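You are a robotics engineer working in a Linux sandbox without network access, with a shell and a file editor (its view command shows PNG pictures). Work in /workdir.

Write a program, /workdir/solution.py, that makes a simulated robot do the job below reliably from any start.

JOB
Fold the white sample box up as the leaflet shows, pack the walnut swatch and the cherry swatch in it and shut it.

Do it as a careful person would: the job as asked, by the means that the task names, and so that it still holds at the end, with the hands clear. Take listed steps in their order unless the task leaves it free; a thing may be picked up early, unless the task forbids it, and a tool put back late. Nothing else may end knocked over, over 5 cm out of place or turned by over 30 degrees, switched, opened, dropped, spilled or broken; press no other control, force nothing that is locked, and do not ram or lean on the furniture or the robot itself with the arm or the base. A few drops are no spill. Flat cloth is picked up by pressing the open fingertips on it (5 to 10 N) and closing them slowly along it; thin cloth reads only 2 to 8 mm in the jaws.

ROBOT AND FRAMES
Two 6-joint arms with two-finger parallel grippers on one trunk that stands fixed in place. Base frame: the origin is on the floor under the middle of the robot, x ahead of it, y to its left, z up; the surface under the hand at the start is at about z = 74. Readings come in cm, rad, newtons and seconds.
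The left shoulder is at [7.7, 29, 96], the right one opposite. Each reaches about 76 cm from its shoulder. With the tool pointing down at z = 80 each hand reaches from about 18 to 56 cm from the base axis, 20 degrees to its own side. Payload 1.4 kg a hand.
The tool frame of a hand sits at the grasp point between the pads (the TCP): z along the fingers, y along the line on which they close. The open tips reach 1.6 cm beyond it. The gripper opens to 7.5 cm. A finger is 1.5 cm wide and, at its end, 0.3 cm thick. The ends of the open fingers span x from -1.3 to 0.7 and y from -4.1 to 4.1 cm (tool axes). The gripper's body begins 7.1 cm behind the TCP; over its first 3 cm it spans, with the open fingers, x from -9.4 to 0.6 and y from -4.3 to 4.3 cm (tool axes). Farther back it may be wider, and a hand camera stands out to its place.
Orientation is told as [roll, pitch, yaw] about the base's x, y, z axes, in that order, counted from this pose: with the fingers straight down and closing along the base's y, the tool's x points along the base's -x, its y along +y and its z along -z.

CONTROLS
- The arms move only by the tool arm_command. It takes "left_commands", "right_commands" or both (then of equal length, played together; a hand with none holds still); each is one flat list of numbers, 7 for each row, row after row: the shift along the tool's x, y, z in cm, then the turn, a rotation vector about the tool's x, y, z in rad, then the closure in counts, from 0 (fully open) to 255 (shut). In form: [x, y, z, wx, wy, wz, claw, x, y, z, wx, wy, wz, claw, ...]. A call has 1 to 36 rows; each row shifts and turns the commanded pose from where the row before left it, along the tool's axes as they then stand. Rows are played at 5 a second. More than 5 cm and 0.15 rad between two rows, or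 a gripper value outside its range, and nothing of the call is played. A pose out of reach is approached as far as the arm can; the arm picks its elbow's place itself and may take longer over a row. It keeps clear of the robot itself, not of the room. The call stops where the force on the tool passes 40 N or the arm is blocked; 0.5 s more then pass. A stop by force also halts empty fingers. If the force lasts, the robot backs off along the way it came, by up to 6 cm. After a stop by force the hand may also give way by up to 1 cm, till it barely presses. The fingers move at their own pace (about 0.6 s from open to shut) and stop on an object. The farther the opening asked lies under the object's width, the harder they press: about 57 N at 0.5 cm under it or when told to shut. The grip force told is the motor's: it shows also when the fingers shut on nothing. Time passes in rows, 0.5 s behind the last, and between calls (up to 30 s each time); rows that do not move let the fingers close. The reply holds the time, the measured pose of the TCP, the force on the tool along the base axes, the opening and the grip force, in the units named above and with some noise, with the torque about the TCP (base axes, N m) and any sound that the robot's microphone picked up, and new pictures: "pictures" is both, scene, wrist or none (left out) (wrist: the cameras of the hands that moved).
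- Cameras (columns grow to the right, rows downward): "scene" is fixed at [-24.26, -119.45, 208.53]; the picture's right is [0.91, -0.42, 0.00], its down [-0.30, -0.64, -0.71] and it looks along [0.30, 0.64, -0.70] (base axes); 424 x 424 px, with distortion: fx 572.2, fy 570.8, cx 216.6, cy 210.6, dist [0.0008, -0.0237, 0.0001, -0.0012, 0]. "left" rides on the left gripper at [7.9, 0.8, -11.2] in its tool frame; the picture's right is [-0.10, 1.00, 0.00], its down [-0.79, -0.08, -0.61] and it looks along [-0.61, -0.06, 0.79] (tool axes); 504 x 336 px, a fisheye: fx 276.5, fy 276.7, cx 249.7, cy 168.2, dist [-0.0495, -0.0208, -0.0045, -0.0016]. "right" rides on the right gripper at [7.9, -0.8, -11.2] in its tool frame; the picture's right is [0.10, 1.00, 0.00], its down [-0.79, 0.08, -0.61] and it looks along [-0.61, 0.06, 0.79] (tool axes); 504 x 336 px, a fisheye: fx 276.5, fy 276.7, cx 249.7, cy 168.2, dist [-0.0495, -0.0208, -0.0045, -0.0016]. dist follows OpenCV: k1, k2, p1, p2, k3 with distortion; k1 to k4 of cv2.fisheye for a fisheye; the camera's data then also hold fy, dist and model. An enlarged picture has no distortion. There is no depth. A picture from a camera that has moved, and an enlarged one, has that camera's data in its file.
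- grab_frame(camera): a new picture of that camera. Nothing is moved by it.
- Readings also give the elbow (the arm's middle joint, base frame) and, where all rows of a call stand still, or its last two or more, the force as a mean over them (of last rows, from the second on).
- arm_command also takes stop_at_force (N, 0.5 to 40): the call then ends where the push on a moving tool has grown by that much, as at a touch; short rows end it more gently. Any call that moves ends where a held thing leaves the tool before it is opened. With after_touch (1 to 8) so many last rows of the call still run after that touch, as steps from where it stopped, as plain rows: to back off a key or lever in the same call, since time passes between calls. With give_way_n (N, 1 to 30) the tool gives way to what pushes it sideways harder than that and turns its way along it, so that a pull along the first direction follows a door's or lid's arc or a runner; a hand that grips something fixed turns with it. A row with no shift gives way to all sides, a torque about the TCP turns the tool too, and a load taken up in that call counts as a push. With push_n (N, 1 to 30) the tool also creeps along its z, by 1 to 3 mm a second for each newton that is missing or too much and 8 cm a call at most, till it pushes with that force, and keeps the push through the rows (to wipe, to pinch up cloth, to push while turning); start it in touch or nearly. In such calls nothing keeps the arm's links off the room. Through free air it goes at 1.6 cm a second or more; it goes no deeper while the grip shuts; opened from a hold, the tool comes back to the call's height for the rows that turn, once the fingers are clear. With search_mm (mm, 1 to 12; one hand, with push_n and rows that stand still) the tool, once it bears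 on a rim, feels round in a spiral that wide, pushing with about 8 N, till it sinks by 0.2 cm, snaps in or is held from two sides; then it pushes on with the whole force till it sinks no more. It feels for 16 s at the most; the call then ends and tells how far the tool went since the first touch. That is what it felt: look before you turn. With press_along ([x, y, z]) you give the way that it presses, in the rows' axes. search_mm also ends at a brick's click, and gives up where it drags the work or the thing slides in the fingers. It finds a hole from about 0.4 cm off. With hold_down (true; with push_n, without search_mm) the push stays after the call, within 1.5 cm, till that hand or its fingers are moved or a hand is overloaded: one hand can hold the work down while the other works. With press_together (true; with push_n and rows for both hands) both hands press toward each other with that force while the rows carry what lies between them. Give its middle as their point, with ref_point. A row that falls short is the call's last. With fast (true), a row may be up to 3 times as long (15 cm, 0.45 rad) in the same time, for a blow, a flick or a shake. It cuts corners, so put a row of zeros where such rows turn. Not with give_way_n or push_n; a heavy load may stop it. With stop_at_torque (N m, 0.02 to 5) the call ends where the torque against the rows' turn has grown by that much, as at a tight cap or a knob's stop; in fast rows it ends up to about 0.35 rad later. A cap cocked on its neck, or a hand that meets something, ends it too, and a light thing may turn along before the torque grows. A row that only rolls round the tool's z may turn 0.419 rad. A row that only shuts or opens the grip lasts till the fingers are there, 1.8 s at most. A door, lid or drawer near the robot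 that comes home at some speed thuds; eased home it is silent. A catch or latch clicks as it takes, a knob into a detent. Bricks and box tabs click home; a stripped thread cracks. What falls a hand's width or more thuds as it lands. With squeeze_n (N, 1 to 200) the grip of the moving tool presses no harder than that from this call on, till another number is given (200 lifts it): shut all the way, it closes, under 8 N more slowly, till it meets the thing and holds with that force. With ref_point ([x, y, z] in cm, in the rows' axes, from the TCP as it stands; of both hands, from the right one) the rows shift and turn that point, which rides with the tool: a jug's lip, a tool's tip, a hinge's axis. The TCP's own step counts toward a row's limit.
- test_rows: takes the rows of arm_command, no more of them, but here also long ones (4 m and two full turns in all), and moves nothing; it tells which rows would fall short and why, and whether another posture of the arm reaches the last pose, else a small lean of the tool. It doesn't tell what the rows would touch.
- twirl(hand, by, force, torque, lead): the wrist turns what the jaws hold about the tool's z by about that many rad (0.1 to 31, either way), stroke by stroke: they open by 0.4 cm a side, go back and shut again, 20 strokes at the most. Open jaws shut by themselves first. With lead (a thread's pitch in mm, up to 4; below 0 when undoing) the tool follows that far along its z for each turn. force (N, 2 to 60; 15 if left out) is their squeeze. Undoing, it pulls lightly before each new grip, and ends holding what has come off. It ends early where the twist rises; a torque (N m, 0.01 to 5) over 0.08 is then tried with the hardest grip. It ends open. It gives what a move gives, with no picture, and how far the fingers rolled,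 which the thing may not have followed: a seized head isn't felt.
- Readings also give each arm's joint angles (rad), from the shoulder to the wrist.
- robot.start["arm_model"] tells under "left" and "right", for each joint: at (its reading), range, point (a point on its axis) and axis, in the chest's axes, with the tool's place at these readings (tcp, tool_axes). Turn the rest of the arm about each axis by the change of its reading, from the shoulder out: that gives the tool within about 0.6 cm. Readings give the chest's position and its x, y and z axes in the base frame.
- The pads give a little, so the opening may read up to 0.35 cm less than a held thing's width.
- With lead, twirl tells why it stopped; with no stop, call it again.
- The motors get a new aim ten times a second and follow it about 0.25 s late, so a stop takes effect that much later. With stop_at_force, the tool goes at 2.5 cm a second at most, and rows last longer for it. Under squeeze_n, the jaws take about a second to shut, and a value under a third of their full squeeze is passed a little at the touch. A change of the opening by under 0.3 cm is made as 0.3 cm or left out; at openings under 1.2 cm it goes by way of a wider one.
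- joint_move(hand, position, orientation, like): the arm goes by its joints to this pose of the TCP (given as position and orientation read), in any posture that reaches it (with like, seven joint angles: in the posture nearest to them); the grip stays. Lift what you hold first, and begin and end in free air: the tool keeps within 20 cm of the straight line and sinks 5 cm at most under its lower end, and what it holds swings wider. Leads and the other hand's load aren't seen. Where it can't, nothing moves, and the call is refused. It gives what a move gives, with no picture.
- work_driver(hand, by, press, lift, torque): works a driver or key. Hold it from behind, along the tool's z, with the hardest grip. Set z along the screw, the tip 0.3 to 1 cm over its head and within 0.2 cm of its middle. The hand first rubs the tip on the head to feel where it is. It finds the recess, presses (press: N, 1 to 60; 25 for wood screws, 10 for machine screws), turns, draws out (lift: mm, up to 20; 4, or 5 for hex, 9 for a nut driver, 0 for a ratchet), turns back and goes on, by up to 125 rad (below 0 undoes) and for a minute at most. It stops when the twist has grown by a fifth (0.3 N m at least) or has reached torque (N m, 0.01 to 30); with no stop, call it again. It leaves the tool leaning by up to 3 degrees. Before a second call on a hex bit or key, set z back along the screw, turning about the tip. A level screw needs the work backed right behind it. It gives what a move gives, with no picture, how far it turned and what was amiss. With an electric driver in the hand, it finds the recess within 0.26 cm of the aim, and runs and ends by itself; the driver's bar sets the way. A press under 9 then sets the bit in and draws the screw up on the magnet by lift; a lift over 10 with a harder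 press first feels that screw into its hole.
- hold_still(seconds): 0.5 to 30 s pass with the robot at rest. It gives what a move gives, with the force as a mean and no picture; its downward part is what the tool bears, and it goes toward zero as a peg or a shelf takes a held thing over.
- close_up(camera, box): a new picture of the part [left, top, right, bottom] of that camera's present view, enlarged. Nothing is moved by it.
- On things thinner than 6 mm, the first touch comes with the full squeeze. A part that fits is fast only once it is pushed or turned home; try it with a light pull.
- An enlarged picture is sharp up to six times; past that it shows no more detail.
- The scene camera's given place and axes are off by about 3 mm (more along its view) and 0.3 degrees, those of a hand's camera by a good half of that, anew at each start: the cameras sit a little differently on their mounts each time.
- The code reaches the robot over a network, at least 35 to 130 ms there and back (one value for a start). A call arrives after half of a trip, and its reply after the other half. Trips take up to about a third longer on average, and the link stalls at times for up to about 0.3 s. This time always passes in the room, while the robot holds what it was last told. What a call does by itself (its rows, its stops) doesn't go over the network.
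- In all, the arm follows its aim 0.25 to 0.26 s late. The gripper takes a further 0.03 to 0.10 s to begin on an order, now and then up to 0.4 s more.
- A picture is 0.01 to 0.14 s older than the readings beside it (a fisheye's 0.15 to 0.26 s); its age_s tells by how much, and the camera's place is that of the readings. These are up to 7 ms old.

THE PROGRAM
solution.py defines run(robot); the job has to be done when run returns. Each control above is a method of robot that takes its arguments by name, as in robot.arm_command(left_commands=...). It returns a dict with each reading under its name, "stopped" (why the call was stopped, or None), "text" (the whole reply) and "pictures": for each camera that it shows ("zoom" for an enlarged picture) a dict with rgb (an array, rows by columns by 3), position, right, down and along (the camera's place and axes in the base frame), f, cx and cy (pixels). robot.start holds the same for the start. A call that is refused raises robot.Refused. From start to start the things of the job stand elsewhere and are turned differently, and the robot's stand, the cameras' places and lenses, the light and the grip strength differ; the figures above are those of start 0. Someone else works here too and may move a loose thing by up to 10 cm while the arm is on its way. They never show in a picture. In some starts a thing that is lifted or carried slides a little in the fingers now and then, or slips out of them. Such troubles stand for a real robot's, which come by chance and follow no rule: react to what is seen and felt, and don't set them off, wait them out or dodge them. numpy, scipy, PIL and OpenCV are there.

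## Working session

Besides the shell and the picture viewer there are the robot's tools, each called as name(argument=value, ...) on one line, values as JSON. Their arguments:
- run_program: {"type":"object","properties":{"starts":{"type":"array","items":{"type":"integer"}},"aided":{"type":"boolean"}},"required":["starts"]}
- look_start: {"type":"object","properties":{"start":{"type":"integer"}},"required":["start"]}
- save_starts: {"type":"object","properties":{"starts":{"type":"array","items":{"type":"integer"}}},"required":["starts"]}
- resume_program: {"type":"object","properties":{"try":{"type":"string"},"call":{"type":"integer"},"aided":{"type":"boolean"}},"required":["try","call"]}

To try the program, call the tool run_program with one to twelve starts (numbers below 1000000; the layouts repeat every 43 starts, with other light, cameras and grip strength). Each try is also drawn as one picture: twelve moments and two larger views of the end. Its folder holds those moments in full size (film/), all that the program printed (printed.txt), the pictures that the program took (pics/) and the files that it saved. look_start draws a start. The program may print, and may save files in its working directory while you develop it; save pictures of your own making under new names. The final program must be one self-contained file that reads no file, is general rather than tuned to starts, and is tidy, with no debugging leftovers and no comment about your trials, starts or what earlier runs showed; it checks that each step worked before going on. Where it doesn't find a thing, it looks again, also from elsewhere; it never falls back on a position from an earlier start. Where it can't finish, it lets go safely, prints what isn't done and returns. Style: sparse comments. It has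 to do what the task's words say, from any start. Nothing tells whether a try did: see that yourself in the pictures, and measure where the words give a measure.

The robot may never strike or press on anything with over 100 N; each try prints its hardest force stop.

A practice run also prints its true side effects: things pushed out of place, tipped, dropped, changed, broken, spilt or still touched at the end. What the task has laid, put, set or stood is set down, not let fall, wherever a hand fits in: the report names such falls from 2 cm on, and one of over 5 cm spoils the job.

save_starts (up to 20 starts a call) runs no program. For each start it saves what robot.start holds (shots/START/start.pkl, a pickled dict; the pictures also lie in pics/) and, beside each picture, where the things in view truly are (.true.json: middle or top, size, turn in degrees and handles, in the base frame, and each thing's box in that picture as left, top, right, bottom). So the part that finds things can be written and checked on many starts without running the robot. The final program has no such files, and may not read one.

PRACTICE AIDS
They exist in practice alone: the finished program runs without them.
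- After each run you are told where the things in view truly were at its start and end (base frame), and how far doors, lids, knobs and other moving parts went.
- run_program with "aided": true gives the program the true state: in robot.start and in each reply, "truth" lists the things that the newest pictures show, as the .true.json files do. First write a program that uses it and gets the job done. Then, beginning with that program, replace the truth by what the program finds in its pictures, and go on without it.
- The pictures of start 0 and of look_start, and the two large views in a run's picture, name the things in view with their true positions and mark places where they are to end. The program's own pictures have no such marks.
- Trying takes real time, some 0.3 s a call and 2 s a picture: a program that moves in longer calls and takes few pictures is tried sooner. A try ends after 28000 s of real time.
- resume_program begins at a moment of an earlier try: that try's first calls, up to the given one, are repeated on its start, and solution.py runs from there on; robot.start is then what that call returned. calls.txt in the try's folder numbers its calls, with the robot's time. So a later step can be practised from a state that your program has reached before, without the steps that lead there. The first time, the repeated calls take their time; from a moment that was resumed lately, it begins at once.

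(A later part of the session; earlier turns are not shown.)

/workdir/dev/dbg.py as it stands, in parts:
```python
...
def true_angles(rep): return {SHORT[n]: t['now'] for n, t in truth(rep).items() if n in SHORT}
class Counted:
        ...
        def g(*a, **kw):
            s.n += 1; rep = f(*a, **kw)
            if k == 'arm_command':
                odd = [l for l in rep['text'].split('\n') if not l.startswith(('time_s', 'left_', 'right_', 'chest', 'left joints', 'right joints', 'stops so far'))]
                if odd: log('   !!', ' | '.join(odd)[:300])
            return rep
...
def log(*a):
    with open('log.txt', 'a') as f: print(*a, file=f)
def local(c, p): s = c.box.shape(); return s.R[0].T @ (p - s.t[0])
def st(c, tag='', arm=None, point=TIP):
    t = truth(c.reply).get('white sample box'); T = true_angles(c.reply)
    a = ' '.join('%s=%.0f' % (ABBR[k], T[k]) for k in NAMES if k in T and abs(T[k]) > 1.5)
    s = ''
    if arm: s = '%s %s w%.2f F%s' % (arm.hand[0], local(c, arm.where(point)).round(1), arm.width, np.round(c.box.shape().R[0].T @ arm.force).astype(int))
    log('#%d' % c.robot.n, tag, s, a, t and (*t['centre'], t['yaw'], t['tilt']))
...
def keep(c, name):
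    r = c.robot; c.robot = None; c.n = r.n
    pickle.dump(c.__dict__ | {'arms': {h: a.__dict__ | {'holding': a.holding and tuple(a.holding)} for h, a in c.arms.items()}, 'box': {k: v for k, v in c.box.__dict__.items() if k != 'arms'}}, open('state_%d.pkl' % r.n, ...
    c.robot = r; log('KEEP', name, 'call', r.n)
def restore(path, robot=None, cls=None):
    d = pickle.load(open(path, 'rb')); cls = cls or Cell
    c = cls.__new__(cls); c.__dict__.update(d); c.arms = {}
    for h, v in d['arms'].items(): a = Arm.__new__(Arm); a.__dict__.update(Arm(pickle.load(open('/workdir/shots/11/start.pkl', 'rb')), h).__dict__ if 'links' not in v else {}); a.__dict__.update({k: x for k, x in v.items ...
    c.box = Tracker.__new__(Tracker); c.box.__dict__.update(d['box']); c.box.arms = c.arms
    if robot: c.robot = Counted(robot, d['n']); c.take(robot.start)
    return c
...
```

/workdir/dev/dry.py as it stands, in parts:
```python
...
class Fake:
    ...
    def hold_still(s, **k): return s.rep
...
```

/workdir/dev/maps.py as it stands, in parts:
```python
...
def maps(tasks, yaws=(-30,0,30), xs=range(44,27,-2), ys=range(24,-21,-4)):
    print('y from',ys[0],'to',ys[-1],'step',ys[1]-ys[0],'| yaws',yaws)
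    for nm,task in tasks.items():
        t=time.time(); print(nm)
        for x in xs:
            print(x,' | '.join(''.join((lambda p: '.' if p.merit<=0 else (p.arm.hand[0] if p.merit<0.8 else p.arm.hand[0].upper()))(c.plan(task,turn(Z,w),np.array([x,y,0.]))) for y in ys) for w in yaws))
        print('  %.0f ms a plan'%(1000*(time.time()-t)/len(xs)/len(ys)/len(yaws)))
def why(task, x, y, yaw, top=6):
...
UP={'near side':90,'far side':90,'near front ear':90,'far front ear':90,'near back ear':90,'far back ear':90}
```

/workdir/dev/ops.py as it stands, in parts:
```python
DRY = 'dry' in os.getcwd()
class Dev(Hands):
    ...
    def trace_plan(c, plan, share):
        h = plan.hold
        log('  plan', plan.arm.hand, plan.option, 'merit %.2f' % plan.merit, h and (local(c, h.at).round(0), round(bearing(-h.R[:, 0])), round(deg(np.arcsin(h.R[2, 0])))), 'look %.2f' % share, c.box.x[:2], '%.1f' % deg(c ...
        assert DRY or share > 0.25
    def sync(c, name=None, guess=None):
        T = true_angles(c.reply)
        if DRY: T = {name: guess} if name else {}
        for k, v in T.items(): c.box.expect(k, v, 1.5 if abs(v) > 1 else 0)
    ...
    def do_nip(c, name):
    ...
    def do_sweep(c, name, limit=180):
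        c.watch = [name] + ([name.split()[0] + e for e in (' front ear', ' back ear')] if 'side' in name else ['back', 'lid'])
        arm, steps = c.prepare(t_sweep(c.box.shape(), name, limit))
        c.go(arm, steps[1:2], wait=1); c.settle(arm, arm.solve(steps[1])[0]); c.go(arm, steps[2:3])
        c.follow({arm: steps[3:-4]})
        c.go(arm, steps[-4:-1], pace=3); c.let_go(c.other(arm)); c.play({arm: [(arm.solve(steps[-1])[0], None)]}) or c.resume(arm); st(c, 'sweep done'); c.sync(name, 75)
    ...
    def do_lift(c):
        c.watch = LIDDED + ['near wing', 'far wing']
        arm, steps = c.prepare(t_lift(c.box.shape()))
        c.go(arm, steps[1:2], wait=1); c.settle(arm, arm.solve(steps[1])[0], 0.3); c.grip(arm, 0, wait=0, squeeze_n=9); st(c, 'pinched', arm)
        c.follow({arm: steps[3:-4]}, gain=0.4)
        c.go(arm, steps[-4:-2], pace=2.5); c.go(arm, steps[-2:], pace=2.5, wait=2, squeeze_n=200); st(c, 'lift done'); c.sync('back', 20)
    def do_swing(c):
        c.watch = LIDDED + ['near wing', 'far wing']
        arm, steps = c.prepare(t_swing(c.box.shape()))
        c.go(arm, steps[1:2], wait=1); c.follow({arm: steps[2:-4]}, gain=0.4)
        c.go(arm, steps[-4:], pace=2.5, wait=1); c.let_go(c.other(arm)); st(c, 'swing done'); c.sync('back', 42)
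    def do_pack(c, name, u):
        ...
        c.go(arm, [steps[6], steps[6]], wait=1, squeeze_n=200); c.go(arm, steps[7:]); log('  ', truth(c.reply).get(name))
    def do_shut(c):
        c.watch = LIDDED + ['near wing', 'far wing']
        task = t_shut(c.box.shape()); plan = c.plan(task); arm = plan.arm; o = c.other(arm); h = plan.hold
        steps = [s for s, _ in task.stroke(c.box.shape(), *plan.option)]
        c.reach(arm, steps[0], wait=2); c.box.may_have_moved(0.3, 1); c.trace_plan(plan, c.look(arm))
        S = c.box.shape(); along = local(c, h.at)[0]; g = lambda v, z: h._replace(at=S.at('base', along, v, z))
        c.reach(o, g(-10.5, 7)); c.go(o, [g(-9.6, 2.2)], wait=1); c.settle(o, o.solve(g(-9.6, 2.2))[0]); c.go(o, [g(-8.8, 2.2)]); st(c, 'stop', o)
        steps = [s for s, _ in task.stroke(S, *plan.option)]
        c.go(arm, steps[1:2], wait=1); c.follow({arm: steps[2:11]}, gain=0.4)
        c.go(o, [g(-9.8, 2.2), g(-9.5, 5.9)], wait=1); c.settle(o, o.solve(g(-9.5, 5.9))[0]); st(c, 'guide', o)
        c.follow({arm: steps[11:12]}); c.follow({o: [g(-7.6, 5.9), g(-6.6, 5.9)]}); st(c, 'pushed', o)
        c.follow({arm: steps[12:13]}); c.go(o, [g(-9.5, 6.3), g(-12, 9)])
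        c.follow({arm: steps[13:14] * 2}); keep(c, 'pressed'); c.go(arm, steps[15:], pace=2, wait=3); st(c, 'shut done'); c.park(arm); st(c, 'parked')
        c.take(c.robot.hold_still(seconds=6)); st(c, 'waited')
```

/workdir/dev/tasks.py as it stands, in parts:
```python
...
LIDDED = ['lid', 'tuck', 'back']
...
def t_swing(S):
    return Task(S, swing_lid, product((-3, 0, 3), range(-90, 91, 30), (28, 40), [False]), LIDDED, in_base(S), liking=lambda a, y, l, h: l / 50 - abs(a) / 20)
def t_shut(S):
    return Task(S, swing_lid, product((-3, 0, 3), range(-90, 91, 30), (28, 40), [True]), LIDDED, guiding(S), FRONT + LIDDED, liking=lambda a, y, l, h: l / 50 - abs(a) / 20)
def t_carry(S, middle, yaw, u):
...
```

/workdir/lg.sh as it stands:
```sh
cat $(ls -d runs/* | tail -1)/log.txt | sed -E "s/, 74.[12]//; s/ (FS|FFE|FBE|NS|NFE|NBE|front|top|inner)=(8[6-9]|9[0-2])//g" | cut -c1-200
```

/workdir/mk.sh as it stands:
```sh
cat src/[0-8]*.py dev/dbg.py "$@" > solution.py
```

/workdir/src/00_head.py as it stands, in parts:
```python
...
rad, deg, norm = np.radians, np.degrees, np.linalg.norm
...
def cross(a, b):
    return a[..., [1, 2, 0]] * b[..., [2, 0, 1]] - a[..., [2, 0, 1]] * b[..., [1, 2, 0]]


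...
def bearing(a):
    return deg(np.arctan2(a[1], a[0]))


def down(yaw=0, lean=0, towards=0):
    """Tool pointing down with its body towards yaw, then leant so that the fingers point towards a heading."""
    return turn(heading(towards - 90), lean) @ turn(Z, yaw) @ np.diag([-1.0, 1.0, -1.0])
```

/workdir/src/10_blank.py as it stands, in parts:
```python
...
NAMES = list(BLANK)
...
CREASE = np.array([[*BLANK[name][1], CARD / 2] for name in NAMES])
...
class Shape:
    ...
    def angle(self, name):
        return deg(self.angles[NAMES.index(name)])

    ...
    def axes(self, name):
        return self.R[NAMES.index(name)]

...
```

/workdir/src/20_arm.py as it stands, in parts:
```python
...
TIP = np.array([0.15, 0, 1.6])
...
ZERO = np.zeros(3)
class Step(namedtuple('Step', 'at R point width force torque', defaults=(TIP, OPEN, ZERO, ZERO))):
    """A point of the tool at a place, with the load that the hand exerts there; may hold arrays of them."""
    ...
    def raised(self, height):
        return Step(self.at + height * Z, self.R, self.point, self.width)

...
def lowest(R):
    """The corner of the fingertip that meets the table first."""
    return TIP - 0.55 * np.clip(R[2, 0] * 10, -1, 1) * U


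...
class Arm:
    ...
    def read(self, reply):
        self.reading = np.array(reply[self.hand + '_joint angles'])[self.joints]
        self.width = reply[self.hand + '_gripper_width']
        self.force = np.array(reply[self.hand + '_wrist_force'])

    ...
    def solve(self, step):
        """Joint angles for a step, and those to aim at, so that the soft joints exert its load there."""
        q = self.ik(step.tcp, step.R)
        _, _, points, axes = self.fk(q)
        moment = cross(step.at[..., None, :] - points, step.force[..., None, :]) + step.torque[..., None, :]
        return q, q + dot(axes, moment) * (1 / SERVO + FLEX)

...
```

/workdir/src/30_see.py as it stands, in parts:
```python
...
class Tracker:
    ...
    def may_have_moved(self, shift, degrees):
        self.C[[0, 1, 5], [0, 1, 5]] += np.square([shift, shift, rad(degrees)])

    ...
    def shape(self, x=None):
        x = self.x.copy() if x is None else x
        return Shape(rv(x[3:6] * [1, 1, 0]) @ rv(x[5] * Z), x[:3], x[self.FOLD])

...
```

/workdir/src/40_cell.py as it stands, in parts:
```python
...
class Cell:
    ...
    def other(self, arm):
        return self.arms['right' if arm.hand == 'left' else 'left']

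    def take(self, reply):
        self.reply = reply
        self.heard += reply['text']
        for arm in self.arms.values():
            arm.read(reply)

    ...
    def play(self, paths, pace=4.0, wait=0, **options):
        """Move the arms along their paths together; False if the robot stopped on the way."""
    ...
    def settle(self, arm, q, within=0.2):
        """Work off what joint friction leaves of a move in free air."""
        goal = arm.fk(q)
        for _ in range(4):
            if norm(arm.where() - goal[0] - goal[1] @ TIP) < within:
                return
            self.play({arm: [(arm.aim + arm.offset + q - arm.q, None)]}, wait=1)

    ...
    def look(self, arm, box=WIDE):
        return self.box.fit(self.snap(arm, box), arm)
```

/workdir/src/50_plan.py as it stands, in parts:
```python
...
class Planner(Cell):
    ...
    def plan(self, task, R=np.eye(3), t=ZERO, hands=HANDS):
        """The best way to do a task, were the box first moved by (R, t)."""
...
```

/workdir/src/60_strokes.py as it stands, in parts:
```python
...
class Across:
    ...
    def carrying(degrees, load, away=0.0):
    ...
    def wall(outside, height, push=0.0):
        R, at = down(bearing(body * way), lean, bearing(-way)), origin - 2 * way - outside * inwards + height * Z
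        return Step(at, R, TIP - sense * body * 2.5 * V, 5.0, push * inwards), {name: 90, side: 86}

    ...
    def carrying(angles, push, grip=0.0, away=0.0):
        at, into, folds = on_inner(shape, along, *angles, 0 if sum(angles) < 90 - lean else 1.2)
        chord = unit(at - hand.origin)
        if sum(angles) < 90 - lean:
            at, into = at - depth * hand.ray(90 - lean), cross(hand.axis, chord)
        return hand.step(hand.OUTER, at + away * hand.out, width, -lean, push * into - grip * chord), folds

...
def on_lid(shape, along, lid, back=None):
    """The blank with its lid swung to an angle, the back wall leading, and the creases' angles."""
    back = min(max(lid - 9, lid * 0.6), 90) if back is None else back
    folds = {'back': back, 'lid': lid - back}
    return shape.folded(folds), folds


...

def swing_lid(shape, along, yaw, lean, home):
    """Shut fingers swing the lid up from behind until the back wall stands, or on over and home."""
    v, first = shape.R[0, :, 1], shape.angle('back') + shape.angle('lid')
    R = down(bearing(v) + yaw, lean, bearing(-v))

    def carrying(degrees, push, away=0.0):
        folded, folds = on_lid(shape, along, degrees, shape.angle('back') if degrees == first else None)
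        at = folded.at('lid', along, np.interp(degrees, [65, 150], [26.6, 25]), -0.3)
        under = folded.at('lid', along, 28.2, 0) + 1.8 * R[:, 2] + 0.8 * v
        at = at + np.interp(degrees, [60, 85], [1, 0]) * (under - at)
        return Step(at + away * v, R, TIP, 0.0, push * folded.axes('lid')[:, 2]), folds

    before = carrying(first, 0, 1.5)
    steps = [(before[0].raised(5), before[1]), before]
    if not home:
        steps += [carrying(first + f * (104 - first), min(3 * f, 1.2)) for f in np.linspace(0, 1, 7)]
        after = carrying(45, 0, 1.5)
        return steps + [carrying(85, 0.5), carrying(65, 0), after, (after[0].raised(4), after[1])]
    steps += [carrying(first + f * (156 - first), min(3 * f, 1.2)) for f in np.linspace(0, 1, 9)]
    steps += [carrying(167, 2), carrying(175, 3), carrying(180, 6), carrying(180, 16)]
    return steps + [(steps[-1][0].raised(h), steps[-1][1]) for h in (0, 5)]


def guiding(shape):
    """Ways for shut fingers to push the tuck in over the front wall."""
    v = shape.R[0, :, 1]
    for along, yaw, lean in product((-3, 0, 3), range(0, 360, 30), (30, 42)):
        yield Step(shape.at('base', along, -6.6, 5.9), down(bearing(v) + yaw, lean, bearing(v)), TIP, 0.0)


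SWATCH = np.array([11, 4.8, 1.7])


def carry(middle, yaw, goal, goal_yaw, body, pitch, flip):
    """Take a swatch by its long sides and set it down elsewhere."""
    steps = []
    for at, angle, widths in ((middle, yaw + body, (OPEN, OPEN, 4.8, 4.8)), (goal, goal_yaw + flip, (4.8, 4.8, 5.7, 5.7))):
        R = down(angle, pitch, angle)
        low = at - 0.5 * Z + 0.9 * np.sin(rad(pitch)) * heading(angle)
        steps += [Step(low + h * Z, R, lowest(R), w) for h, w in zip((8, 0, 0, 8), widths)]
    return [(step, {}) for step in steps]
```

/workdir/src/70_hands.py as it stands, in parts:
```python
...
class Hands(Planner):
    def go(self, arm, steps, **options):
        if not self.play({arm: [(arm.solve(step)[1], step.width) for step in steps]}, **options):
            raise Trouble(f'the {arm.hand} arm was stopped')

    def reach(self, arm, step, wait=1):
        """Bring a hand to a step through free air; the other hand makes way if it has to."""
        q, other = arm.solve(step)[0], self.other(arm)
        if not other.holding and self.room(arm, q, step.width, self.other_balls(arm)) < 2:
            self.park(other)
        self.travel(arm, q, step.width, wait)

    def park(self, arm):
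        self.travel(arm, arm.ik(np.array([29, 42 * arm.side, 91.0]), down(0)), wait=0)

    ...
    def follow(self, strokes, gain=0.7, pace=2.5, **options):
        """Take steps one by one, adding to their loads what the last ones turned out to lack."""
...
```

```bash
cd /workdir; python3 - <<'E'
s=open('src/60_strokes.py').read()
a=s.index("    steps += [carrying(first + f * (156 - first)"); b=s.index("SWATCH =")
s=s[:a]+'''    steps += [carrying(first + f * (156 - first), min(3 * f, 1.2)) for f in np.linspace(0, 1, 9)]
    last, folds = steps[-1]
    behind = [Step(shape.at('base', along, at, z), R, TIP, 0.0) for at, z in ((4, 13), (10.5, 8), (9.8, 3.5), (8.5, 3.5))]
    return steps + [(step, folds) for step in (last.raised(3), *behind)]


def guiding(shape):
    """Ways for shut fingers to push the tuck in over the front wall."""
    v = shape.R[0, :, 1]
    for along, yaw, lean in product((-3, 0, 3), range(-90, 91, 30), (34, 44)):
        yield Step(shape.at('base', along, -7.2, 6.2), down(bearing(-v) + yaw, lean, bearing(v)), TIP, 0.0)


def on_tuck(shape, along, R, lid, tuck, moment=0.0, away=0.0, press=0.0):
    """A fingertip on the tuck that holds the lid down and bends the tuck with the given moment."""
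    folded = shape.folded({'back': 90, 'lid': lid, 'tuck': tuck})
    at, into, u = folded.at('tuck', along, 28.13 + 2.1, 0), folded.axes('tuck')[:, 2], shape.R[0, :, 0]
    levers = [cross(u, at - folded.at(name, along, CREASE[NAMES.index(name), 1])) for name in ('lid', 'tuck')]
    force = np.linalg.solve([*levers, u], [11, moment, 0]) - press * Z if moment else ZERO
    corner = TIP + np.clip(3 * into @ R, -1, 1) * [0.55, 0.3, 0]
    return Step(at - away * into, R, corner, 0.0, force)


'''+s[b:]
open('src/60_strokes.py','w').write(s)
s=open('dev/ops.py').read()
a=s.index("    def do_shut")
s=s[:a]+'''    def do_shut(c):
        c.watch = LIDDED
        task = t_shut(c.box.shape()); plan = c.plan(task); arm = plan.arm; o = c.other(arm); h = plan.hold
        steps = [s for s, _ in task.stroke(c.box.shape(), *plan.option)]
        c.reach(arm, steps[0], wait=2); c.box.may_have_moved(0.3, 1); c.trace_plan(plan, c.look(arm))
        S = c.box.shape(); along = local(c, h.at)[0]; g = lambda v, z: h._replace(at=S.at('base', along, v, z))
        c.reach(o, g(-10.5, 7)); c.go(o, [g(-9.6, 2.2)], wait=1); c.settle(o, o.solve(g(-9.6, 2.2))[0]); c.go(o, [g(-8.8, 2.2)]); st(c, 'stop', o)
        steps = [s for s, _ in task.stroke(S, *plan.option)]; v = c.verbose; c.verbose = 0
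        c.go(arm, steps[1:2], wait=1); c.follow({arm: steps[2:11]}, gain=0.4); c.verbose = v
        c.go(o, [g(-10.5, 2.4), g(-13, 6), g(-12, 12)], wait=2); st(c, 'over', o); c.sync(); keep(c, 'over')
        c.box.may_have_moved(0.5, 2); log('look', c.look(o), c.box.x[:2], [round(c.box.angle(k)) for k in LIDDED])
        S = c.box.shape(); lid, first = S.angle('lid'), S.angle('tuck'); t = lambda *a, **k: on_tuck(S, along, h.R, *a, **k)
        steps = [s for s, _ in task.stroke(S, *plan.option)]
        c.go(o, [t(lid, first, away=1.2)], wait=1); c.settle(o, o.solve(t(lid, first, away=1.2))[0])
        c.follow({o: [t(lid + 2, first + 2, 2), t(70, first + 6, 3)]}, gain=0.5)
        c.go(arm, steps[11:15], pace=3, wait=1); c.settle(arm, arm.solve(steps[14])[0]); st(c, 'behind', arm)
        push = [t(70.5, first + f * (108 - first), 3 + 14 * f) for f in (0.15, 0.35, 0.55, 0.75, 0.9, 1)] + [t(74.5, 108, 17, press=1), t(78, 106, 17, press=3)]
        V_ = S.R[0, :, 1]
        c.follow({o: push, arm: [steps[15]._replace(force=-V_ * (V_ @ s.force)) for s in push]}, gain=0.5)
        c.go(o, [push[-1]._replace(force=-3 * Z)], pace=2) if 0 else c.play({o: [(o.solve(push[-1]._replace(force=-3 * Z))[1], None)], arm: [(arm.solve(steps[15])[1], None)]}, pace=2, wait=1)
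        st(c, 'unloaded', o); c.go(o, [g(-9.5, 6.2), g(-9.5, 10.5)], pace=2, wait=3); st(c, 'released', o); keep(c, 'released')
        top = lambda lid, F, up=0: Step(S.folded({'back': 90, 'lid': lid}).at('lid', along, 26.3, 0) + up * Z, h.R, lowest(h.R), 0.0, -F * Z)
        c.go(o, [top(77, 0, 2), top(77, 0, 0.5)], pace=3)
        c.follow({o: [top(82, 3), top(86, 4), top(89, 4), top(90.5, 6), top(90.5, 10)]}, pace=1.5, gain=0.4); keep(c, 'pressed')
        c.go(o, [top(90, 0), top(90, 0, 5)], pace=2, wait=3); st(c, 'shut done'); c.go(arm, [steps[14], steps[13]]); c.park(arm); st(c, 'parked')
        for _ in range(2): c.take(c.robot.hold_still(seconds=8)); log({k: true_angles(c.reply).get(k) for k in LIDDED})
'''
open('dev/ops.py','w').write(s)
E
cat > dev/e31.py <<'E'
def run(robot):
    c = restore('/workdir/runs/052_start11/state_483.pkl', robot, Dev); c.verbose = 0
    c.known = {'walnut swatch': {'centre': [37.3, -25.7, 74.8], 'yaw': -38}, 'cherry swatch': {'centre': [58.8, -20.7, 74.8], 'yaw': 63}}
    c.do_nip('tuck'); assert c.box.angle('tuck') > 8
    c.do_sweep('tuck', 108); keep(c, 'tuck')
    if DRY: c.sync('tuck', 50)
    c.do_lift(); assert c.box.angle('back') > 8; c.do_swing(); keep(c, 'lifted'); assert c.box.angle('back') > 25
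    c.do_pack('cherry swatch', 3.7); c.do_pack('walnut swatch', -3.7); keep(c, 'packed'); c.verbose = 1
    c.do_shut(); keep(c, 'shut')
E
sed -i "s/st(c, 'over', o); c.sync();/st(c, 'over', o); c.sync('lid', 64); c.sync('back', 90);/" dev/ops.py
sh mk.sh dev/tasks.py dev/ops.py dev/e31.py && python3 - 052_start11/state_483.pkl < dev/dry.py; tail -32 /tmp/dry/log.txt | cut -c1-110
```

```text
61
lines;
    r at [-3.1 -7.7  8.9] lag [ 0.1 -0.2  0. ] F [-0. -0.  0.] ff [-0.  1. -1.] w0.0 lid=0 tuck=0 back=-0 (42.
#575 behind l [-0.   9.8  3.5] w0.00 F[-1  0 -1] inner=88 FS=89 FBE=90 FW=95 NS=90 NFE=90 NBE=88 NW=93 (42.2, 
    r at [-3.4 -7.4  8.7] lag [ 0.4 -0.6  0. ] F [-0. -0.  0.] ff [-0.  2. -1.] w0.0 lid=0 tuck=0 back=-0 (42.
    l at [-0.   7.5  4.2] lag [ 0.   1.  -0.7] F [0. 0. 0.] ff [ 0. -2. -0.] w0.0 lid=0 tuck=0 back=-0 (42.2, 
    r at [-3.3 -7.   8.5] lag [ 0.3 -0.6 -0.1] F [-0. -0.  0.] ff [-0.  4. -2.] w0.0 lid=0 tuck=0 back=-0 (42.
    l at [-0.   7.4  4.2] lag [ 0.   1.1 -0.7] F [0. 0. 0.] ff [ 0. -4.  0.] w0.0 lid=0 tuck=0 back=-0 (42.2, 
    r at [-3.3 -6.6  8.4] lag [ 0.3 -0.7 -0.2] F [-0. -0.  0.] ff [ 0.  5. -2.] w0.0 lid=0 tuck=0 back=-0 (42.
    l at [-0.   7.3  4.3] lag [ 0.   1.2 -0.8] F [0. 0. 0.] ff [ 0. -5. -0.] w0.0 lid=0 tuck=0 back=-0 (42.2, 
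    r at [-3.4 -6.1  8.2] lag [ 0.4 -0.8 -0.3] F [-0. -0.  0.] ff [ 0.  6. -2.] w0.0 lid=0 tuck=0 back=-0 (42.
    l at [-0.1  7.1  4.4] lag [ 0.1  1.4 -0.9] F [0. 0. 0.] ff [ 0. -6. -0.] w0.0 lid=0 tuck=0 back=-0 (42.2, 
    r at [-3.4 -5.7  8.2] lag [ 0.4 -0.9 -0.3] F [-0. -0.  0.] ff [-0.  7. -2.] w0.0 lid=0 tuck=0 back=-0 (42.
    l at [-0.1  7.   4.5] lag [ 0.1  1.5 -1. ] F [0. 0. 0.] ff [-0. -7.  0.] w0.0 lid=0 tuck=0 back=-0 (42.2, 
    r at [-3.4 -5.5  8.1] lag [ 0.4 -0.9 -0.3] F [-0. -0.  0.] ff [ 0.  8. -2.] w0.0 lid=0 tuck=0 back=-0 (42.
    l at [-0.1  7.   4.5] lag [ 0.1  1.5 -1. ] F [0. 0. 0.] ff [-0. -8.  0.] w0.0 lid=0 tuck=0 back=-0 (42.2, 
    r at [-3.4 -5.8  6.9] lag [ 0.4 -0.8 -0.1] F [-0. -0.  0.] ff [-0.  8. -3.] w0.0 lid=0 tuck=0 back=-0 (42.
    l at [-0.1  7.1  4.4] lag [ 0.1  1.4 -0.9] F [0. 0. 0.] ff [ 0. -8.  0.] w0.0 lid=0 tuck=0 back=-0 (42.2, 
    r at [-3.6 -6.3  5.5] lag [ 0.6 -0.5  0.4] F [-0. -0.  0.] ff [ 0.  8. -4.] w0.0 lid=0 tuck=0 back=-0 (42.
    l at [-0.   7.2  4.3] lag [ 0.   1.3 -0.8] F [0. 0. 0.] ff [-0. -8.  0.] w0.0 lid=0 tuck=0 back=-0 (42.2, 
#584 unloaded r [-3.5 -7.8  4.5] w0.00 F[0 0 0] inner=88 FS=89 FBE=90 FW=95 NS=90 NFE=90 NBE=88 NW=93 (42.2, -
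#585 released r [-3.  -9.5 10.5] w0.00 F[0 0 0] inner=88 FS=89 FBE=90 FW=95 NS=90 NFE=90 NBE=88 NW=93 (42.2, -
KEEP released call 585
    r at [-3.5 -5.7  5.8] lag [0.5 0.6 1.1] F [-0. -0.  0.] ff [-0.  0. -3.] w0.0 lid=0 tuck=0 back=-0 (42.2, 
    r at [-3.5 -5.8  4.9] lag [0.5 0.5 1. ] F [-0. -0.  0.] ff [-0.  0. -4.] w0.0 lid=0 tuck=0 back=-0 (42.2, 
    r at [-3.4 -5.6  4.5] lag [0.4 0.4 0.7] F [-0. -0.  0.] ff [-0.  0. -4.] w0.0 lid=0 tuck=0 back=-0 (42.2, 
    r at [-3.7 -6.   3.5] lag [0.7 0.8 1.4] F [-0. -0.  0.] ff [-0.  0. -6.] w0.0 lid=0 tuck=0 back=-0 (42.2, 
    r at [-4.3 -6.7  2.4] lag [1.3 1.4 2.4] F [-0. -0.  0.] ff [ -0.   0. -10.] w0.0 lid=0 tuck=0 back=-0 (42.
KEEP pressed call 591
#592 shut done  inner=88 FS=89 FBE=90 FW=95 NS=90 NFE=90 NBE=88 NW=93 (42.2, -8.5, 74.2, 1.0, 0)
#594 parked  inner=88 FS=89 FBE=90 FW=95 NS=90 NFE=90 NBE=88 NW=93 (42.2, -8.5, 74.2, 1.0, 0)
{'lid': 0.0, 'tuck': 0.2, 'back': -0.0}
{'lid': 0.0, 'tuck': 0.2, 'back': -0.0}
KEEP shut call 596
```

resume_program(try="052_start11", call=483, aided=true)

```text
start 11: the program crashed; ended at 840 s after 62 calls; force stops 0; side effects: none; picture: runs/059_start11/film.png
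truly, at the start (base frame, cm): white sample box middle [41.9, 12.7, 74.1], turned -3.0 degrees; walnut swatch middle [37.3, -25.7, 74.8], turned -38.0 degrees; white sample box inside top [41.9, 12.9, 74.3], turned -3.0 degrees; cherry swatch middle [58.8, -20.7, 74.8], turned 63.0 degrees; white sample box left side middle [29.9, 13.2, 74.1], turned to 0.0 degrees (shut 90.0, open 0.0); white sample box left front ear middle [29.5, 2.5, 74.1], turned to -0.0 degrees (shut 90.0, open 0.0); white sample box left back ear middle [30.4, 23.7, 74.1], turned to 0.0 degrees (shut 90.0, open 0.0); white sample box front wall middle [41.5, 2.2, 74.1], turned to -0.0 degrees (shut 90.0, open 0.0); white sample box back wall middle [42.4, 23.2, 74.1], turned to -0.0 degrees (shut 90.0, open 0.0); white sample box wall top middle [41.3, -0.5, 74.1], turned to -0.0 degrees (shut 90.0, open 0.0); white sample box inner wall middle [41.2, -3.2, 74.1], turned to 0.0 degrees (shut 90.0, open 0.0); white sample box left lid wing middle [31.9, 34.0, 74.1], turned to 0.0 degrees (shut 90.0, open 0.0); white sample box right side middle [53.9, 12.1, 74.1], turned to 0.0 degrees (shut 90.0, open 0.0); white sample box lid middle [42.8, 33.2, 74.1], turned to 0.0 degrees (shut 90.0, open 0.0); white sample box right front ear middle [53.4, 1.4, 74.1], turned to -0.0 degrees (shut 90.0, open 0.0); white sample box right back ear middle [54.4, 22.6, 74.1], turned to 0.0 degrees (shut 90.0, open 0.0)
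truly, at the end (base frame, cm): white sample box middle [42.2, -8.4, 74.1], turned 0.0 degrees; walnut swatch middle [37.3, -25.7, 74.8], turned -38.0 degrees; white sample box inside top [42.2, -8.2, 74.3], turned 0.0 degrees; cherry swatch middle [58.8, -20.7, 74.8], turned 63.0 degrees; white sample box inner wall middle [42.2, -15.9, 76.5], turned to 88.4 degrees (shut 90.0, open 0.0); white sample box wall top middle [42.2, -16.2, 78.8], turned to 90.7 degrees (shut 90.0, open 0.0); white sample box front wall middle [42.2, -16.6, 76.5], turned to 89.4 degrees (shut 90.0, open 0.0); white sample box right side middle [51.9, -8.3, 76.5], turned to 89.2 degrees (shut 90.0, open 0.0); white sample box right back ear middle [49.2, -0.5, 76.5], turned to 90.2 degrees (shut 90.0, open 0.0); white sample box left front ear middle [35.5, -16.3, 76.5], turned to 89.6 degrees (shut 90.0, open 0.0); white sample box lid flap middle [42.0, 20.6, 78.7], turned to 50.5 degrees (shut 90.0, open 0.0); white sample box left side middle [32.5, -8.4, 76.5], turned to 89.5 degrees (shut 90.0, open 0.0); white sample box back wall middle [42.1, 2.1, 74.6], turned to 10.8 degrees (shut 90.0, open 0.0); white sample box left back ear middle [35.1, -0.5, 76.5], turned to 88.1 degrees (shut 90.0, open 0.0); white sample box lid middle [42.1, 12.0, 76.1], turned to -3.0 degrees (shut 90.0, open 0.0); white sample box left lid wing middle [32.9, 12.0, 77.9], turned to 90.1 degrees (shut 90.0, open 0.0)
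truly, parts that move: white sample box left side turns from 90 (shut) to 0 (open) degrees: 0 at the start, 0 to 89.6 on the way, 89.5 at the end; white sample box left front ear turns from 90 (shut) to 0 (open) degrees: -0 at the start, -0 to 89.6 on the way, 89.6 at the end; white sample box left back ear turns from 90 (shut) to 0 (open) degrees: 0 at the start, 0 to 88.2 on the way, 88.1 at the end; white sample box front wall turns from 90 (shut) to 0 (open) degrees: -0 at the start, -0 to 89.4 on the way, 89.4 at the end; white sample box back wall turns from 90 (shut) to 0 (open) degrees: -0 at the start, -0.1 to 51.8 on the way, 10.8 at the end; white sample box wall top turns from 90 (shut) to 0 (open) degrees: -0 at the start, -0 to 90.8 on the way, 90.7 at the end; white sample box inner wall turns from 90 (shut) to 0 (open) degrees: 0 at the start, 0 to 88.4 on the way, 88.4 at the end; white sample box left lid wing turns from 90 (shut) to 0 (open) degrees: 0 at the start, 0 to 172 on the way, 90.1 at the end
Traceback (most recent call last):
  File "solution.py", line 1375, in run
    c.do_lift(); assert c.box.angle('back') > 8; c.do_swing(); keep(c, 'lifted'); assert c.box.angle('back') > 25
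                                                                                         ^^^^^^^^^^^^^^^^^^^^^^^^
AssertionError
```

```bash
cd /workdir; sh lg.sh | tail -n +5 | sed 's/ FW=95//; s/ NW=9.//' | grep -v -e carry -e gripped -e "down r"
```

```text
  plan left (3, 1, 0, (12, 32)) merit 1.45 (array([-5., 16.,  0.]), -30, -28) look 0.65 [41.61 -8.88] 0.1
#518 sweep done  tuck=53 (42.1, -8.4, 1.0, 0)
KEEP tuck call 518
  plan left ('near wing', -1, 0) merit 1.49 (array([ 4., -2.,  0.]), 45, -20) look 0.72 [41.63 -8.99] -0.1
#527 pinched l [-9.4 20.5  1.8] w0.22 F[-1  1  0] tuck=53 (42.1, -8.4, 1.0, 0)
#533 lift done  back=14 tuck=53 (42.2, -8.4, 0.0, 0)
  plan left (0, -90, 40, False) merit 1.32 (array([-0., -2.,  0.]), 90, -35) look 0.35 [41.66 -8.87] -0.4
#545 swing done  back=11 lid=-3 tuck=50 (42.2, -8.4, 0.0, 0)
KEEP lifted call 545
```

```bash
cd /workdir; python3 - <<'E'
s=open('src/60_strokes.py').read()
a=s.index("def swing_lid"); b=s.index("def guiding")
s=s[:a]+'''def swing_lid(shape, along, yaw, lean, home):
    """Shut fingers get under the lid's end and swing it up until the back wall stands. On its way home they carry
    it on till the other hand takes it over, and then back the box up from behind."""
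    v, first = shape.R[0, :, 1], shape.angle('back') + shape.angle('lid')

    def carrying(degrees, push, away=0.0):
        folded, folds = on_lid(shape, along, degrees, shape.angle('back') if degrees == first else None)
        R = down(bearing(v) + yaw, np.interp(degrees, [50, 110], [lean, 30]), bearing(-v))
        flank = rad(max(degrees, 103 - lean))
        inwards, ahead = -np.cos(flank) * v - np.sin(flank) * Z, np.cos(flank) * Z - np.sin(flank) * v
        at = folded.at('lid', along, 28.2, 0) + 3.3 * inwards - 0.35 * ahead
        return Step(at + away * v, R, TIP, 0.0, push * folded.axes('lid')[:, 2]), folds

    before = carrying(first, 0, 3.5)
    steps = [(before[0].raised(5), before[1]), before]
    if not home:
        steps += [carrying(first + f * (102 - first), min(3 * f, 1.2)) for f in np.linspace(0, 1, 7)]
        after = carrying(36, 0, 4)
        return steps + [carrying(80, 0.5), carrying(55, 0), after, (after[0].raised(5), after[1])]
    steps += [carrying(first + f * (156 - first), min(3 * f, 1.2)) for f in np.linspace(0, 1, 9)]
    last, folds = steps[-1]
    behind = [Step(shape.at('base', along, at, z), last.R, TIP, 0.0) for at, z in ((4, 13), (10.5, 8), (9.8, 3.5), (8.5, 3.5))]
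    return steps + [(step, folds) for step in (last.raised(3), *behind)]


'''+s[b:]
open('src/60_strokes.py','w').write(s)
s=open('dev/tasks.py').read()
s=s.replace("range(-90, 91, 30), (28, 40), [False]","range(-90, 91, 30), (48, 55), [False]").replace("range(-90, 91, 30), (28, 40), [True]","range(-90, 91, 30), (48, 55), [True]")
open('dev/tasks.py','w').write(s)
s=open('dev/e31.py').read()
s=s.replace("052_start11/state_483","059_start11/state_518").replace("""    c.do_nip('tuck'); assert c.box.angle('tuck') > 8
    c.do_sweep('tuck', 108); keep(c, 'tuck')
    if DRY: c.sync('tuck', 50)
""","")
open('dev/e31.py','w').write(s)
E
python3 - <<'E'
exec(open('/workdir/dev/maps.py').read())
F=S0.folded(UP|{'front':90,'top':90,'inner':90,'near wing':93,'far wing':93,'tuck':53})
L=F.folded({'back':14,'lid':0}); M=F.folded({'back':34,'lid':0})
ts,th=t_swing(L),t_shut(M)
why(ts,42.2,-8.5,1,4);why(th,42.2,-8.5,1,4)
maps({'swing':ts,'shut':th},yaws=(0,20),xs=range(47,31,-3),ys=range(8,-21,-4))
E
sh mk.sh dev/tasks.py dev/ops.py dev/e31.py && python3 - 059_start11/state_518.pkl < dev/dry.py
```

```text
1.27 left (-3, -90, 55, False) card 1.3 joint 5.3 (step 4 j4) strain 7.5 (5) platform 9.3
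1.27 left (0, -90, 55, False) card 1.3 joint 5.3 (step 4 j4) strain 7.5 (5) platform 12.3
1.27 left (3, -90, 55, False) card 1.3 joint 4.5 (step 8 j2) strain 7.5 (5) platform 15.3
0.84 left (-3, -90, 48, False) card 0.8 joint 6.2 (step 12 j3) strain 7.5 (5) platform 9.3
plan 1.2676309406124067 holds 27
2.11 left (0, -90, 55, True) card 2.1 joint 2.9 (step 11 j2) strain 7.6 (5) platform 12.8
2.03 left (0, -30, 55, True) card 2.0 joint 2.5 (step 10 j5) strain 7.6 (10) platform 17.6
1.93 left (0, -90, 48, True) card 1.9 joint 2.9 (step 11 j2) strain 7.5 (5) platform 12.9
1.90 left (0, -60, 55, True) card 1.9 joint 5.0 (step 11 j2) strain 7.6 (5) platform 14.7
plan 1.5 holds 42
y from 8 to -20 step -4 | yaws (0, 20)
swing
47 .lLLLLL. | LLLLLLLL
44 .LLLLLLL | LLLLLLLL
41 lLLLLLLL | LLLLLLLL
38 LLLLLLLL | ........
35 LLLLLLLL | ........
32 LLLLLLLL | ........
  12 ms a plan
shut
47 lLLLLLl. | LLLLLLL.
44 LLLLLLL. | LLLLLLLl
41 LLLLLLLl | LLLLLLLL
38 LLLLLLLL | LLLLLLLL
35 LLLLLLLL | LLLLLLLL
32 LLLLLLLL | LLLLLLLL
  22 ms a plan
54
lines;
```

resume_program(try="059_start11", call=518, aided=true)

```text
start 11: the program crashed; ended at 884 s after 52 calls; force stops 0; side effects: none; picture: runs/060_start11/film.png
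truly, at the start (base frame, cm): white sample box middle [41.9, 12.7, 74.1], turned -3.0 degrees; walnut swatch middle [37.3, -25.7, 74.8], turned -38.0 degrees; white sample box inside top [41.9, 12.9, 74.3], turned -3.0 degrees; cherry swatch middle [58.8, -20.7, 74.8], turned 63.0 degrees; white sample box left side middle [29.9, 13.2, 74.1], turned to 0.0 degrees (shut 90.0, open 0.0); white sample box left front ear middle [29.5, 2.5, 74.1], turned to -0.0 degrees (shut 90.0, open 0.0); white sample box left back ear middle [30.4, 23.7, 74.1], turned to 0.0 degrees (shut 90.0, open 0.0); white sample box front wall middle [41.5, 2.2, 74.1], turned to -0.0 degrees (shut 90.0, open 0.0); white sample box back wall middle [42.4, 23.2, 74.1], turned to -0.0 degrees (shut 90.0, open 0.0); white sample box wall top middle [41.3, -0.5, 74.1], turned to -0.0 degrees (shut 90.0, open 0.0); white sample box inner wall middle [41.2, -3.2, 74.1], turned to 0.0 degrees (shut 90.0, open 0.0); white sample box left lid wing middle [31.9, 34.0, 74.1], turned to 0.0 degrees (shut 90.0, open 0.0); white sample box right side middle [53.9, 12.1, 74.1], turned to 0.0 degrees (shut 90.0, open 0.0); white sample box lid middle [42.8, 33.2, 74.1], turned to 0.0 degrees (shut 90.0, open 0.0); white sample box right front ear middle [53.4, 1.4, 74.1], turned to -0.0 degrees (shut 90.0, open 0.0); white sample box right back ear middle [54.4, 22.6, 74.1], turned to 0.0 degrees (shut 90.0, open 0.0)
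truly, at the end (base frame, cm): white sample box middle [42.1, -8.4, 74.1], turned 1.0 degrees; walnut swatch middle [38.0, -8.3, 75.1], turned 92.0 degrees; white sample box inside top [42.1, -8.3, 74.3], turned 1.0 degrees; cherry swatch middle [45.2, -8.6, 75.1], turned 90.0 degrees; white sample box lid flap middle [41.9, 16.5, 87.1], turned to 52.8 degrees (shut 90.0, open 0.0); white sample box left side middle [32.5, -8.5, 76.5], turned to 89.5 degrees (shut 90.0, open 0.0); white sample box left back ear middle [35.0, -0.7, 76.5], turned to 89.1 degrees (shut 90.0, open 0.0); white sample box wall top middle [42.2, -16.3, 78.8], turned to 90.7 degrees (shut 90.0, open 0.0); white sample box lid middle [41.9, 10.0, 81.0], turned to 0.0 degrees (shut 90.0, open 0.0); white sample box left front ear middle [35.5, -16.4, 76.5], turned to 89.6 degrees (shut 90.0, open 0.0); white sample box inner wall middle [42.2, -15.9, 76.5], turned to 88.5 degrees (shut 90.0, open 0.0); white sample box back wall middle [42.0, 1.7, 75.5], turned to 33.6 degrees (shut 90.0, open 0.0); white sample box front wall middle [42.2, -16.6, 76.5], turned to 89.4 degrees (shut 90.0, open 0.0); white sample box left lid wing middle [32.7, 9.2, 82.7], turned to 90.0 degrees (shut 90.0, open 0.0); white sample box right back ear middle [49.1, -0.6, 76.5], turned to 90.2 degrees (shut 90.0, open 0.0); white sample box right lid wing middle [51.0, 9.4, 82.7], turned to 95.0 degrees (shut 90.0, open 0.0)
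truly, parts that move: white sample box left side turns from 90 (shut) to 0 (open) degrees: 0 at the start, 0 to 89.6 on the way, 89.5 at the end; white sample box left front ear turns from 90 (shut) to 0 (open) degrees: -0 at the start, -0 to 89.6 on the way, 89.6 at the end; white sample box left back ear turns from 90 (shut) to 0 (open) degrees: 0 at the start, 0 to 90 on the way, 89.1 at the end; white sample box front wall turns from 90 (shut) to 0 (open) degrees: -0 at the start, -0 to 89.4 on the way, 89.4 at the end; white sample box back wall turns from 90 (shut) to 0 (open) degrees: -0 at the start, -0.1 to 90.5 on the way, 33.6 at the end; white sample box wall top turns from 90 (shut) to 0 (open) degrees: -0 at the start, -0 to 90.8 on the way, 90.7 at the end; white sample box inner wall turns from 90 (shut) to 0 (open) degrees: 0 at the start, 0 to 88.5 on the way, 88.5 at the end; white sample box left lid wing turns from 90 (shut) to 0 (open) degrees: 0 at the start, 0 to 93 on the way, 90 at the end
Traceback (most recent call last):
  File "solution.py", line 1375, in run
    c.do_shut(); keep(c, 'shut')
    ~~~~~~~~~^^
  File "solution.py", line 1348, in do_shut
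    c.reach(arm, steps[0], wait=2); c.box.may_have_moved(0.3, 1); c.trace_plan(plan, c.look(arm))
                                                                  ~~~~~~~~~~~~^^^^^^^^^^^^^^^^^^^
  File "solution.py", line 1262, in trace_plan
    assert DRY or share > 0.25
           ^^^^^^^^^^^^^^^^^^^
AssertionError
```

```bash
cd /workdir; sh lg.sh | tail -n +3 | sed 's/ FW=95//; s/ NW=9.//' | grep -v -e carry -e gripped -e "down r"
```

```text
#534 lift done  back=14 tuck=53 (42.1, -8.4, 1.0, 0)
  plan left (0, -90, 55, False) merit 1.20 (array([ 0., -2.,  0.]), 90, -35) look 0.35 [41.44 -8.92] 0.3
#546 swing done  back=34 tuck=53 (42.1, -8.4, 1.0, 0)
KEEP lifted call 546
   {'name': 'cherry swatch', 'centre': [45.2, -8.6, 75.1], 'size': [11.0, 4.8, 1.7], 'yaw': 90.0, 'tilt': 0, 'foot_top_z': [74.3, 76.0]}
   None
KEEP packed call 568
  plan left (0, -60, 55, True) merit 1.50 (array([-3., -7.,  6.]), -90, 34) look 0.17 [41.4  -8.93] 0.2
```

```bash
cd /workdir && python3 - <<'E'
s=open('dev/ops.py').read()
s=s.replace("c.box.may_have_moved(0.3, 1); c.trace_plan(plan, c.look(arm))\n        S = c.box.shape(); along","c.trace_plan(plan, 1)\n        S = c.box.shape(); along")
open('dev/ops.py','w').write(s)
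E
cat > dev/e32.py <<'E'
def run(robot):
    c = restore('/workdir/runs/060_start11/state_568.pkl', robot, Dev); c.verbose = 1
    c.do_shut(); keep(c, 'shut')
E
sh mk.sh dev/tasks.py dev/ops.py dev/e32.py && python3 - 060_start11/state_568.pkl < dev/dry.py
```

```text
39
lines;
```

resume_program(try="060_start11", call=568, aided=true)

```text
start 11: the program ran to its end; ended at 957 s after 48 calls; force stops 0; side effects: none; picture: runs/061_start11/film.png
truly, at the start (base frame, cm): white sample box middle [41.9, 12.7, 74.1], turned -3.0 degrees; walnut swatch middle [37.3, -25.7, 74.8], turned -38.0 degrees; white sample box inside top [41.9, 12.9, 74.3], turned -3.0 degrees; cherry swatch middle [58.8, -20.7, 74.8], turned 63.0 degrees; white sample box left side middle [29.9, 13.2, 74.1], turned to 0.0 degrees (shut 90.0, open 0.0); white sample box left front ear middle [29.5, 2.5, 74.1], turned to -0.0 degrees (shut 90.0, open 0.0); white sample box left back ear middle [30.4, 23.7, 74.1], turned to 0.0 degrees (shut 90.0, open 0.0); white sample box front wall middle [41.5, 2.2, 74.1], turned to -0.0 degrees (shut 90.0, open 0.0); white sample box back wall middle [42.4, 23.2, 74.1], turned to -0.0 degrees (shut 90.0, open 0.0); white sample box wall top middle [41.3, -0.5, 74.1], turned to -0.0 degrees (shut 90.0, open 0.0); white sample box inner wall middle [41.2, -3.2, 74.1], turned to 0.0 degrees (shut 90.0, open 0.0); white sample box left lid wing middle [31.9, 34.0, 74.1], turned to 0.0 degrees (shut 90.0, open 0.0); white sample box right side middle [53.9, 12.1, 74.1], turned to 0.0 degrees (shut 90.0, open 0.0); white sample box lid middle [42.8, 33.2, 74.1], turned to 0.0 degrees (shut 90.0, open 0.0); white sample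 box right front ear middle [53.4, 1.4, 74.1], turned to -0.0 degrees (shut 90.0, open 0.0); white sample box right back ear middle [54.4, 22.6, 74.1], turned to 0.0 degrees (shut 90.0, open 0.0)
truly, at the end (base frame, cm): white sample box middle [42.2, -10.0, 74.1], turned -2.0 degrees; walnut swatch middle [38.1, -9.7, 75.1], turned 90.0 degrees; white sample box inside top [42.2, -9.9, 74.3], turned -2.0 degrees; cherry swatch middle [45.4, -10.4, 75.1], turned 87.0 degrees; white sample box wall top middle [41.9, -17.9, 78.8], turned to 90.6 degrees (shut 90.0, open 0.0); white sample box inner wall middle [42.0, -17.5, 76.5], turned to 88.5 degrees (shut 90.0, open 0.0); white sample box front wall middle [41.9, -18.2, 76.5], turned to 89.4 degrees (shut 90.0, open 0.0); white sample box left side middle [32.6, -9.7, 76.5], turned to 89.5 degrees (shut 90.0, open 0.0); white sample box left lid wing middle [33.3, -1.9, 85.3], turned to 90.0 degrees (shut 90.0, open 0.0); white sample box lid flap middle [42.5, -3.6, 93.8], turned to 46.6 degrees (shut 90.0, open 0.0); white sample box lid middle [42.6, -0.5, 85.3], turned to 50.4 degrees (shut 90.0, open 0.0); white sample box left back ear middle [35.5, -1.9, 76.5], turned to 89.0 degrees (shut 90.0, open 0.0); white sample box right side middle [51.9, -10.4, 76.5], turned to 89.2 degrees (shut 90.0, open 0.0); white sample box back wall middle [42.6, -0.4, 76.0], turned to 51.0 degrees (shut 90.0, open 0.0); white sample box right lid wing middle [51.6, -2.6, 85.3], turned to 94.1 degrees (shut 90.0, open 0.0); white sample box right back ear middle [49.6, -2.4, 76.5], turned to 88.9 degrees (shut 90.0, open 0.0)
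truly, parts that move: white sample box left side turns from 90 (shut) to 0 (open) degrees: 0 at the start, 0 to 89.6 on the way, 89.5 at the end; white sample box left front ear turns from 90 (shut) to 0 (open) degrees: -0 at the start, -0 to -0 on the way, -0 at the end; white sample box left back ear turns from 90 (shut) to 0 (open) degrees: 0 at the start, 0 to 90.1 on the way, 89 at the end; white sample box front wall turns from 90 (shut) to 0 (open) degrees: -0 at the start, -0 to 89.4 on the way, 89.4 at the end; white sample box back wall turns from 90 (shut) to 0 (open) degrees: -0 at the start, -0.1 to 90.5 on the way, 51 at the end; white sample box wall top turns from 90 (shut) to 0 (open) degrees: -0 at the start, -0 to 90.7 on the way, 90.6 at the end; white sample box inner wall turns from 90 (shut) to 0 (open) degrees: 0 at the start, 0 to 88.5 on the way, 88.5 at the end; white sample box left lid wing turns from 90 (shut) to 0 (open) degrees: 0 at the start, 0 to 93 on the way, 90 at the end
```

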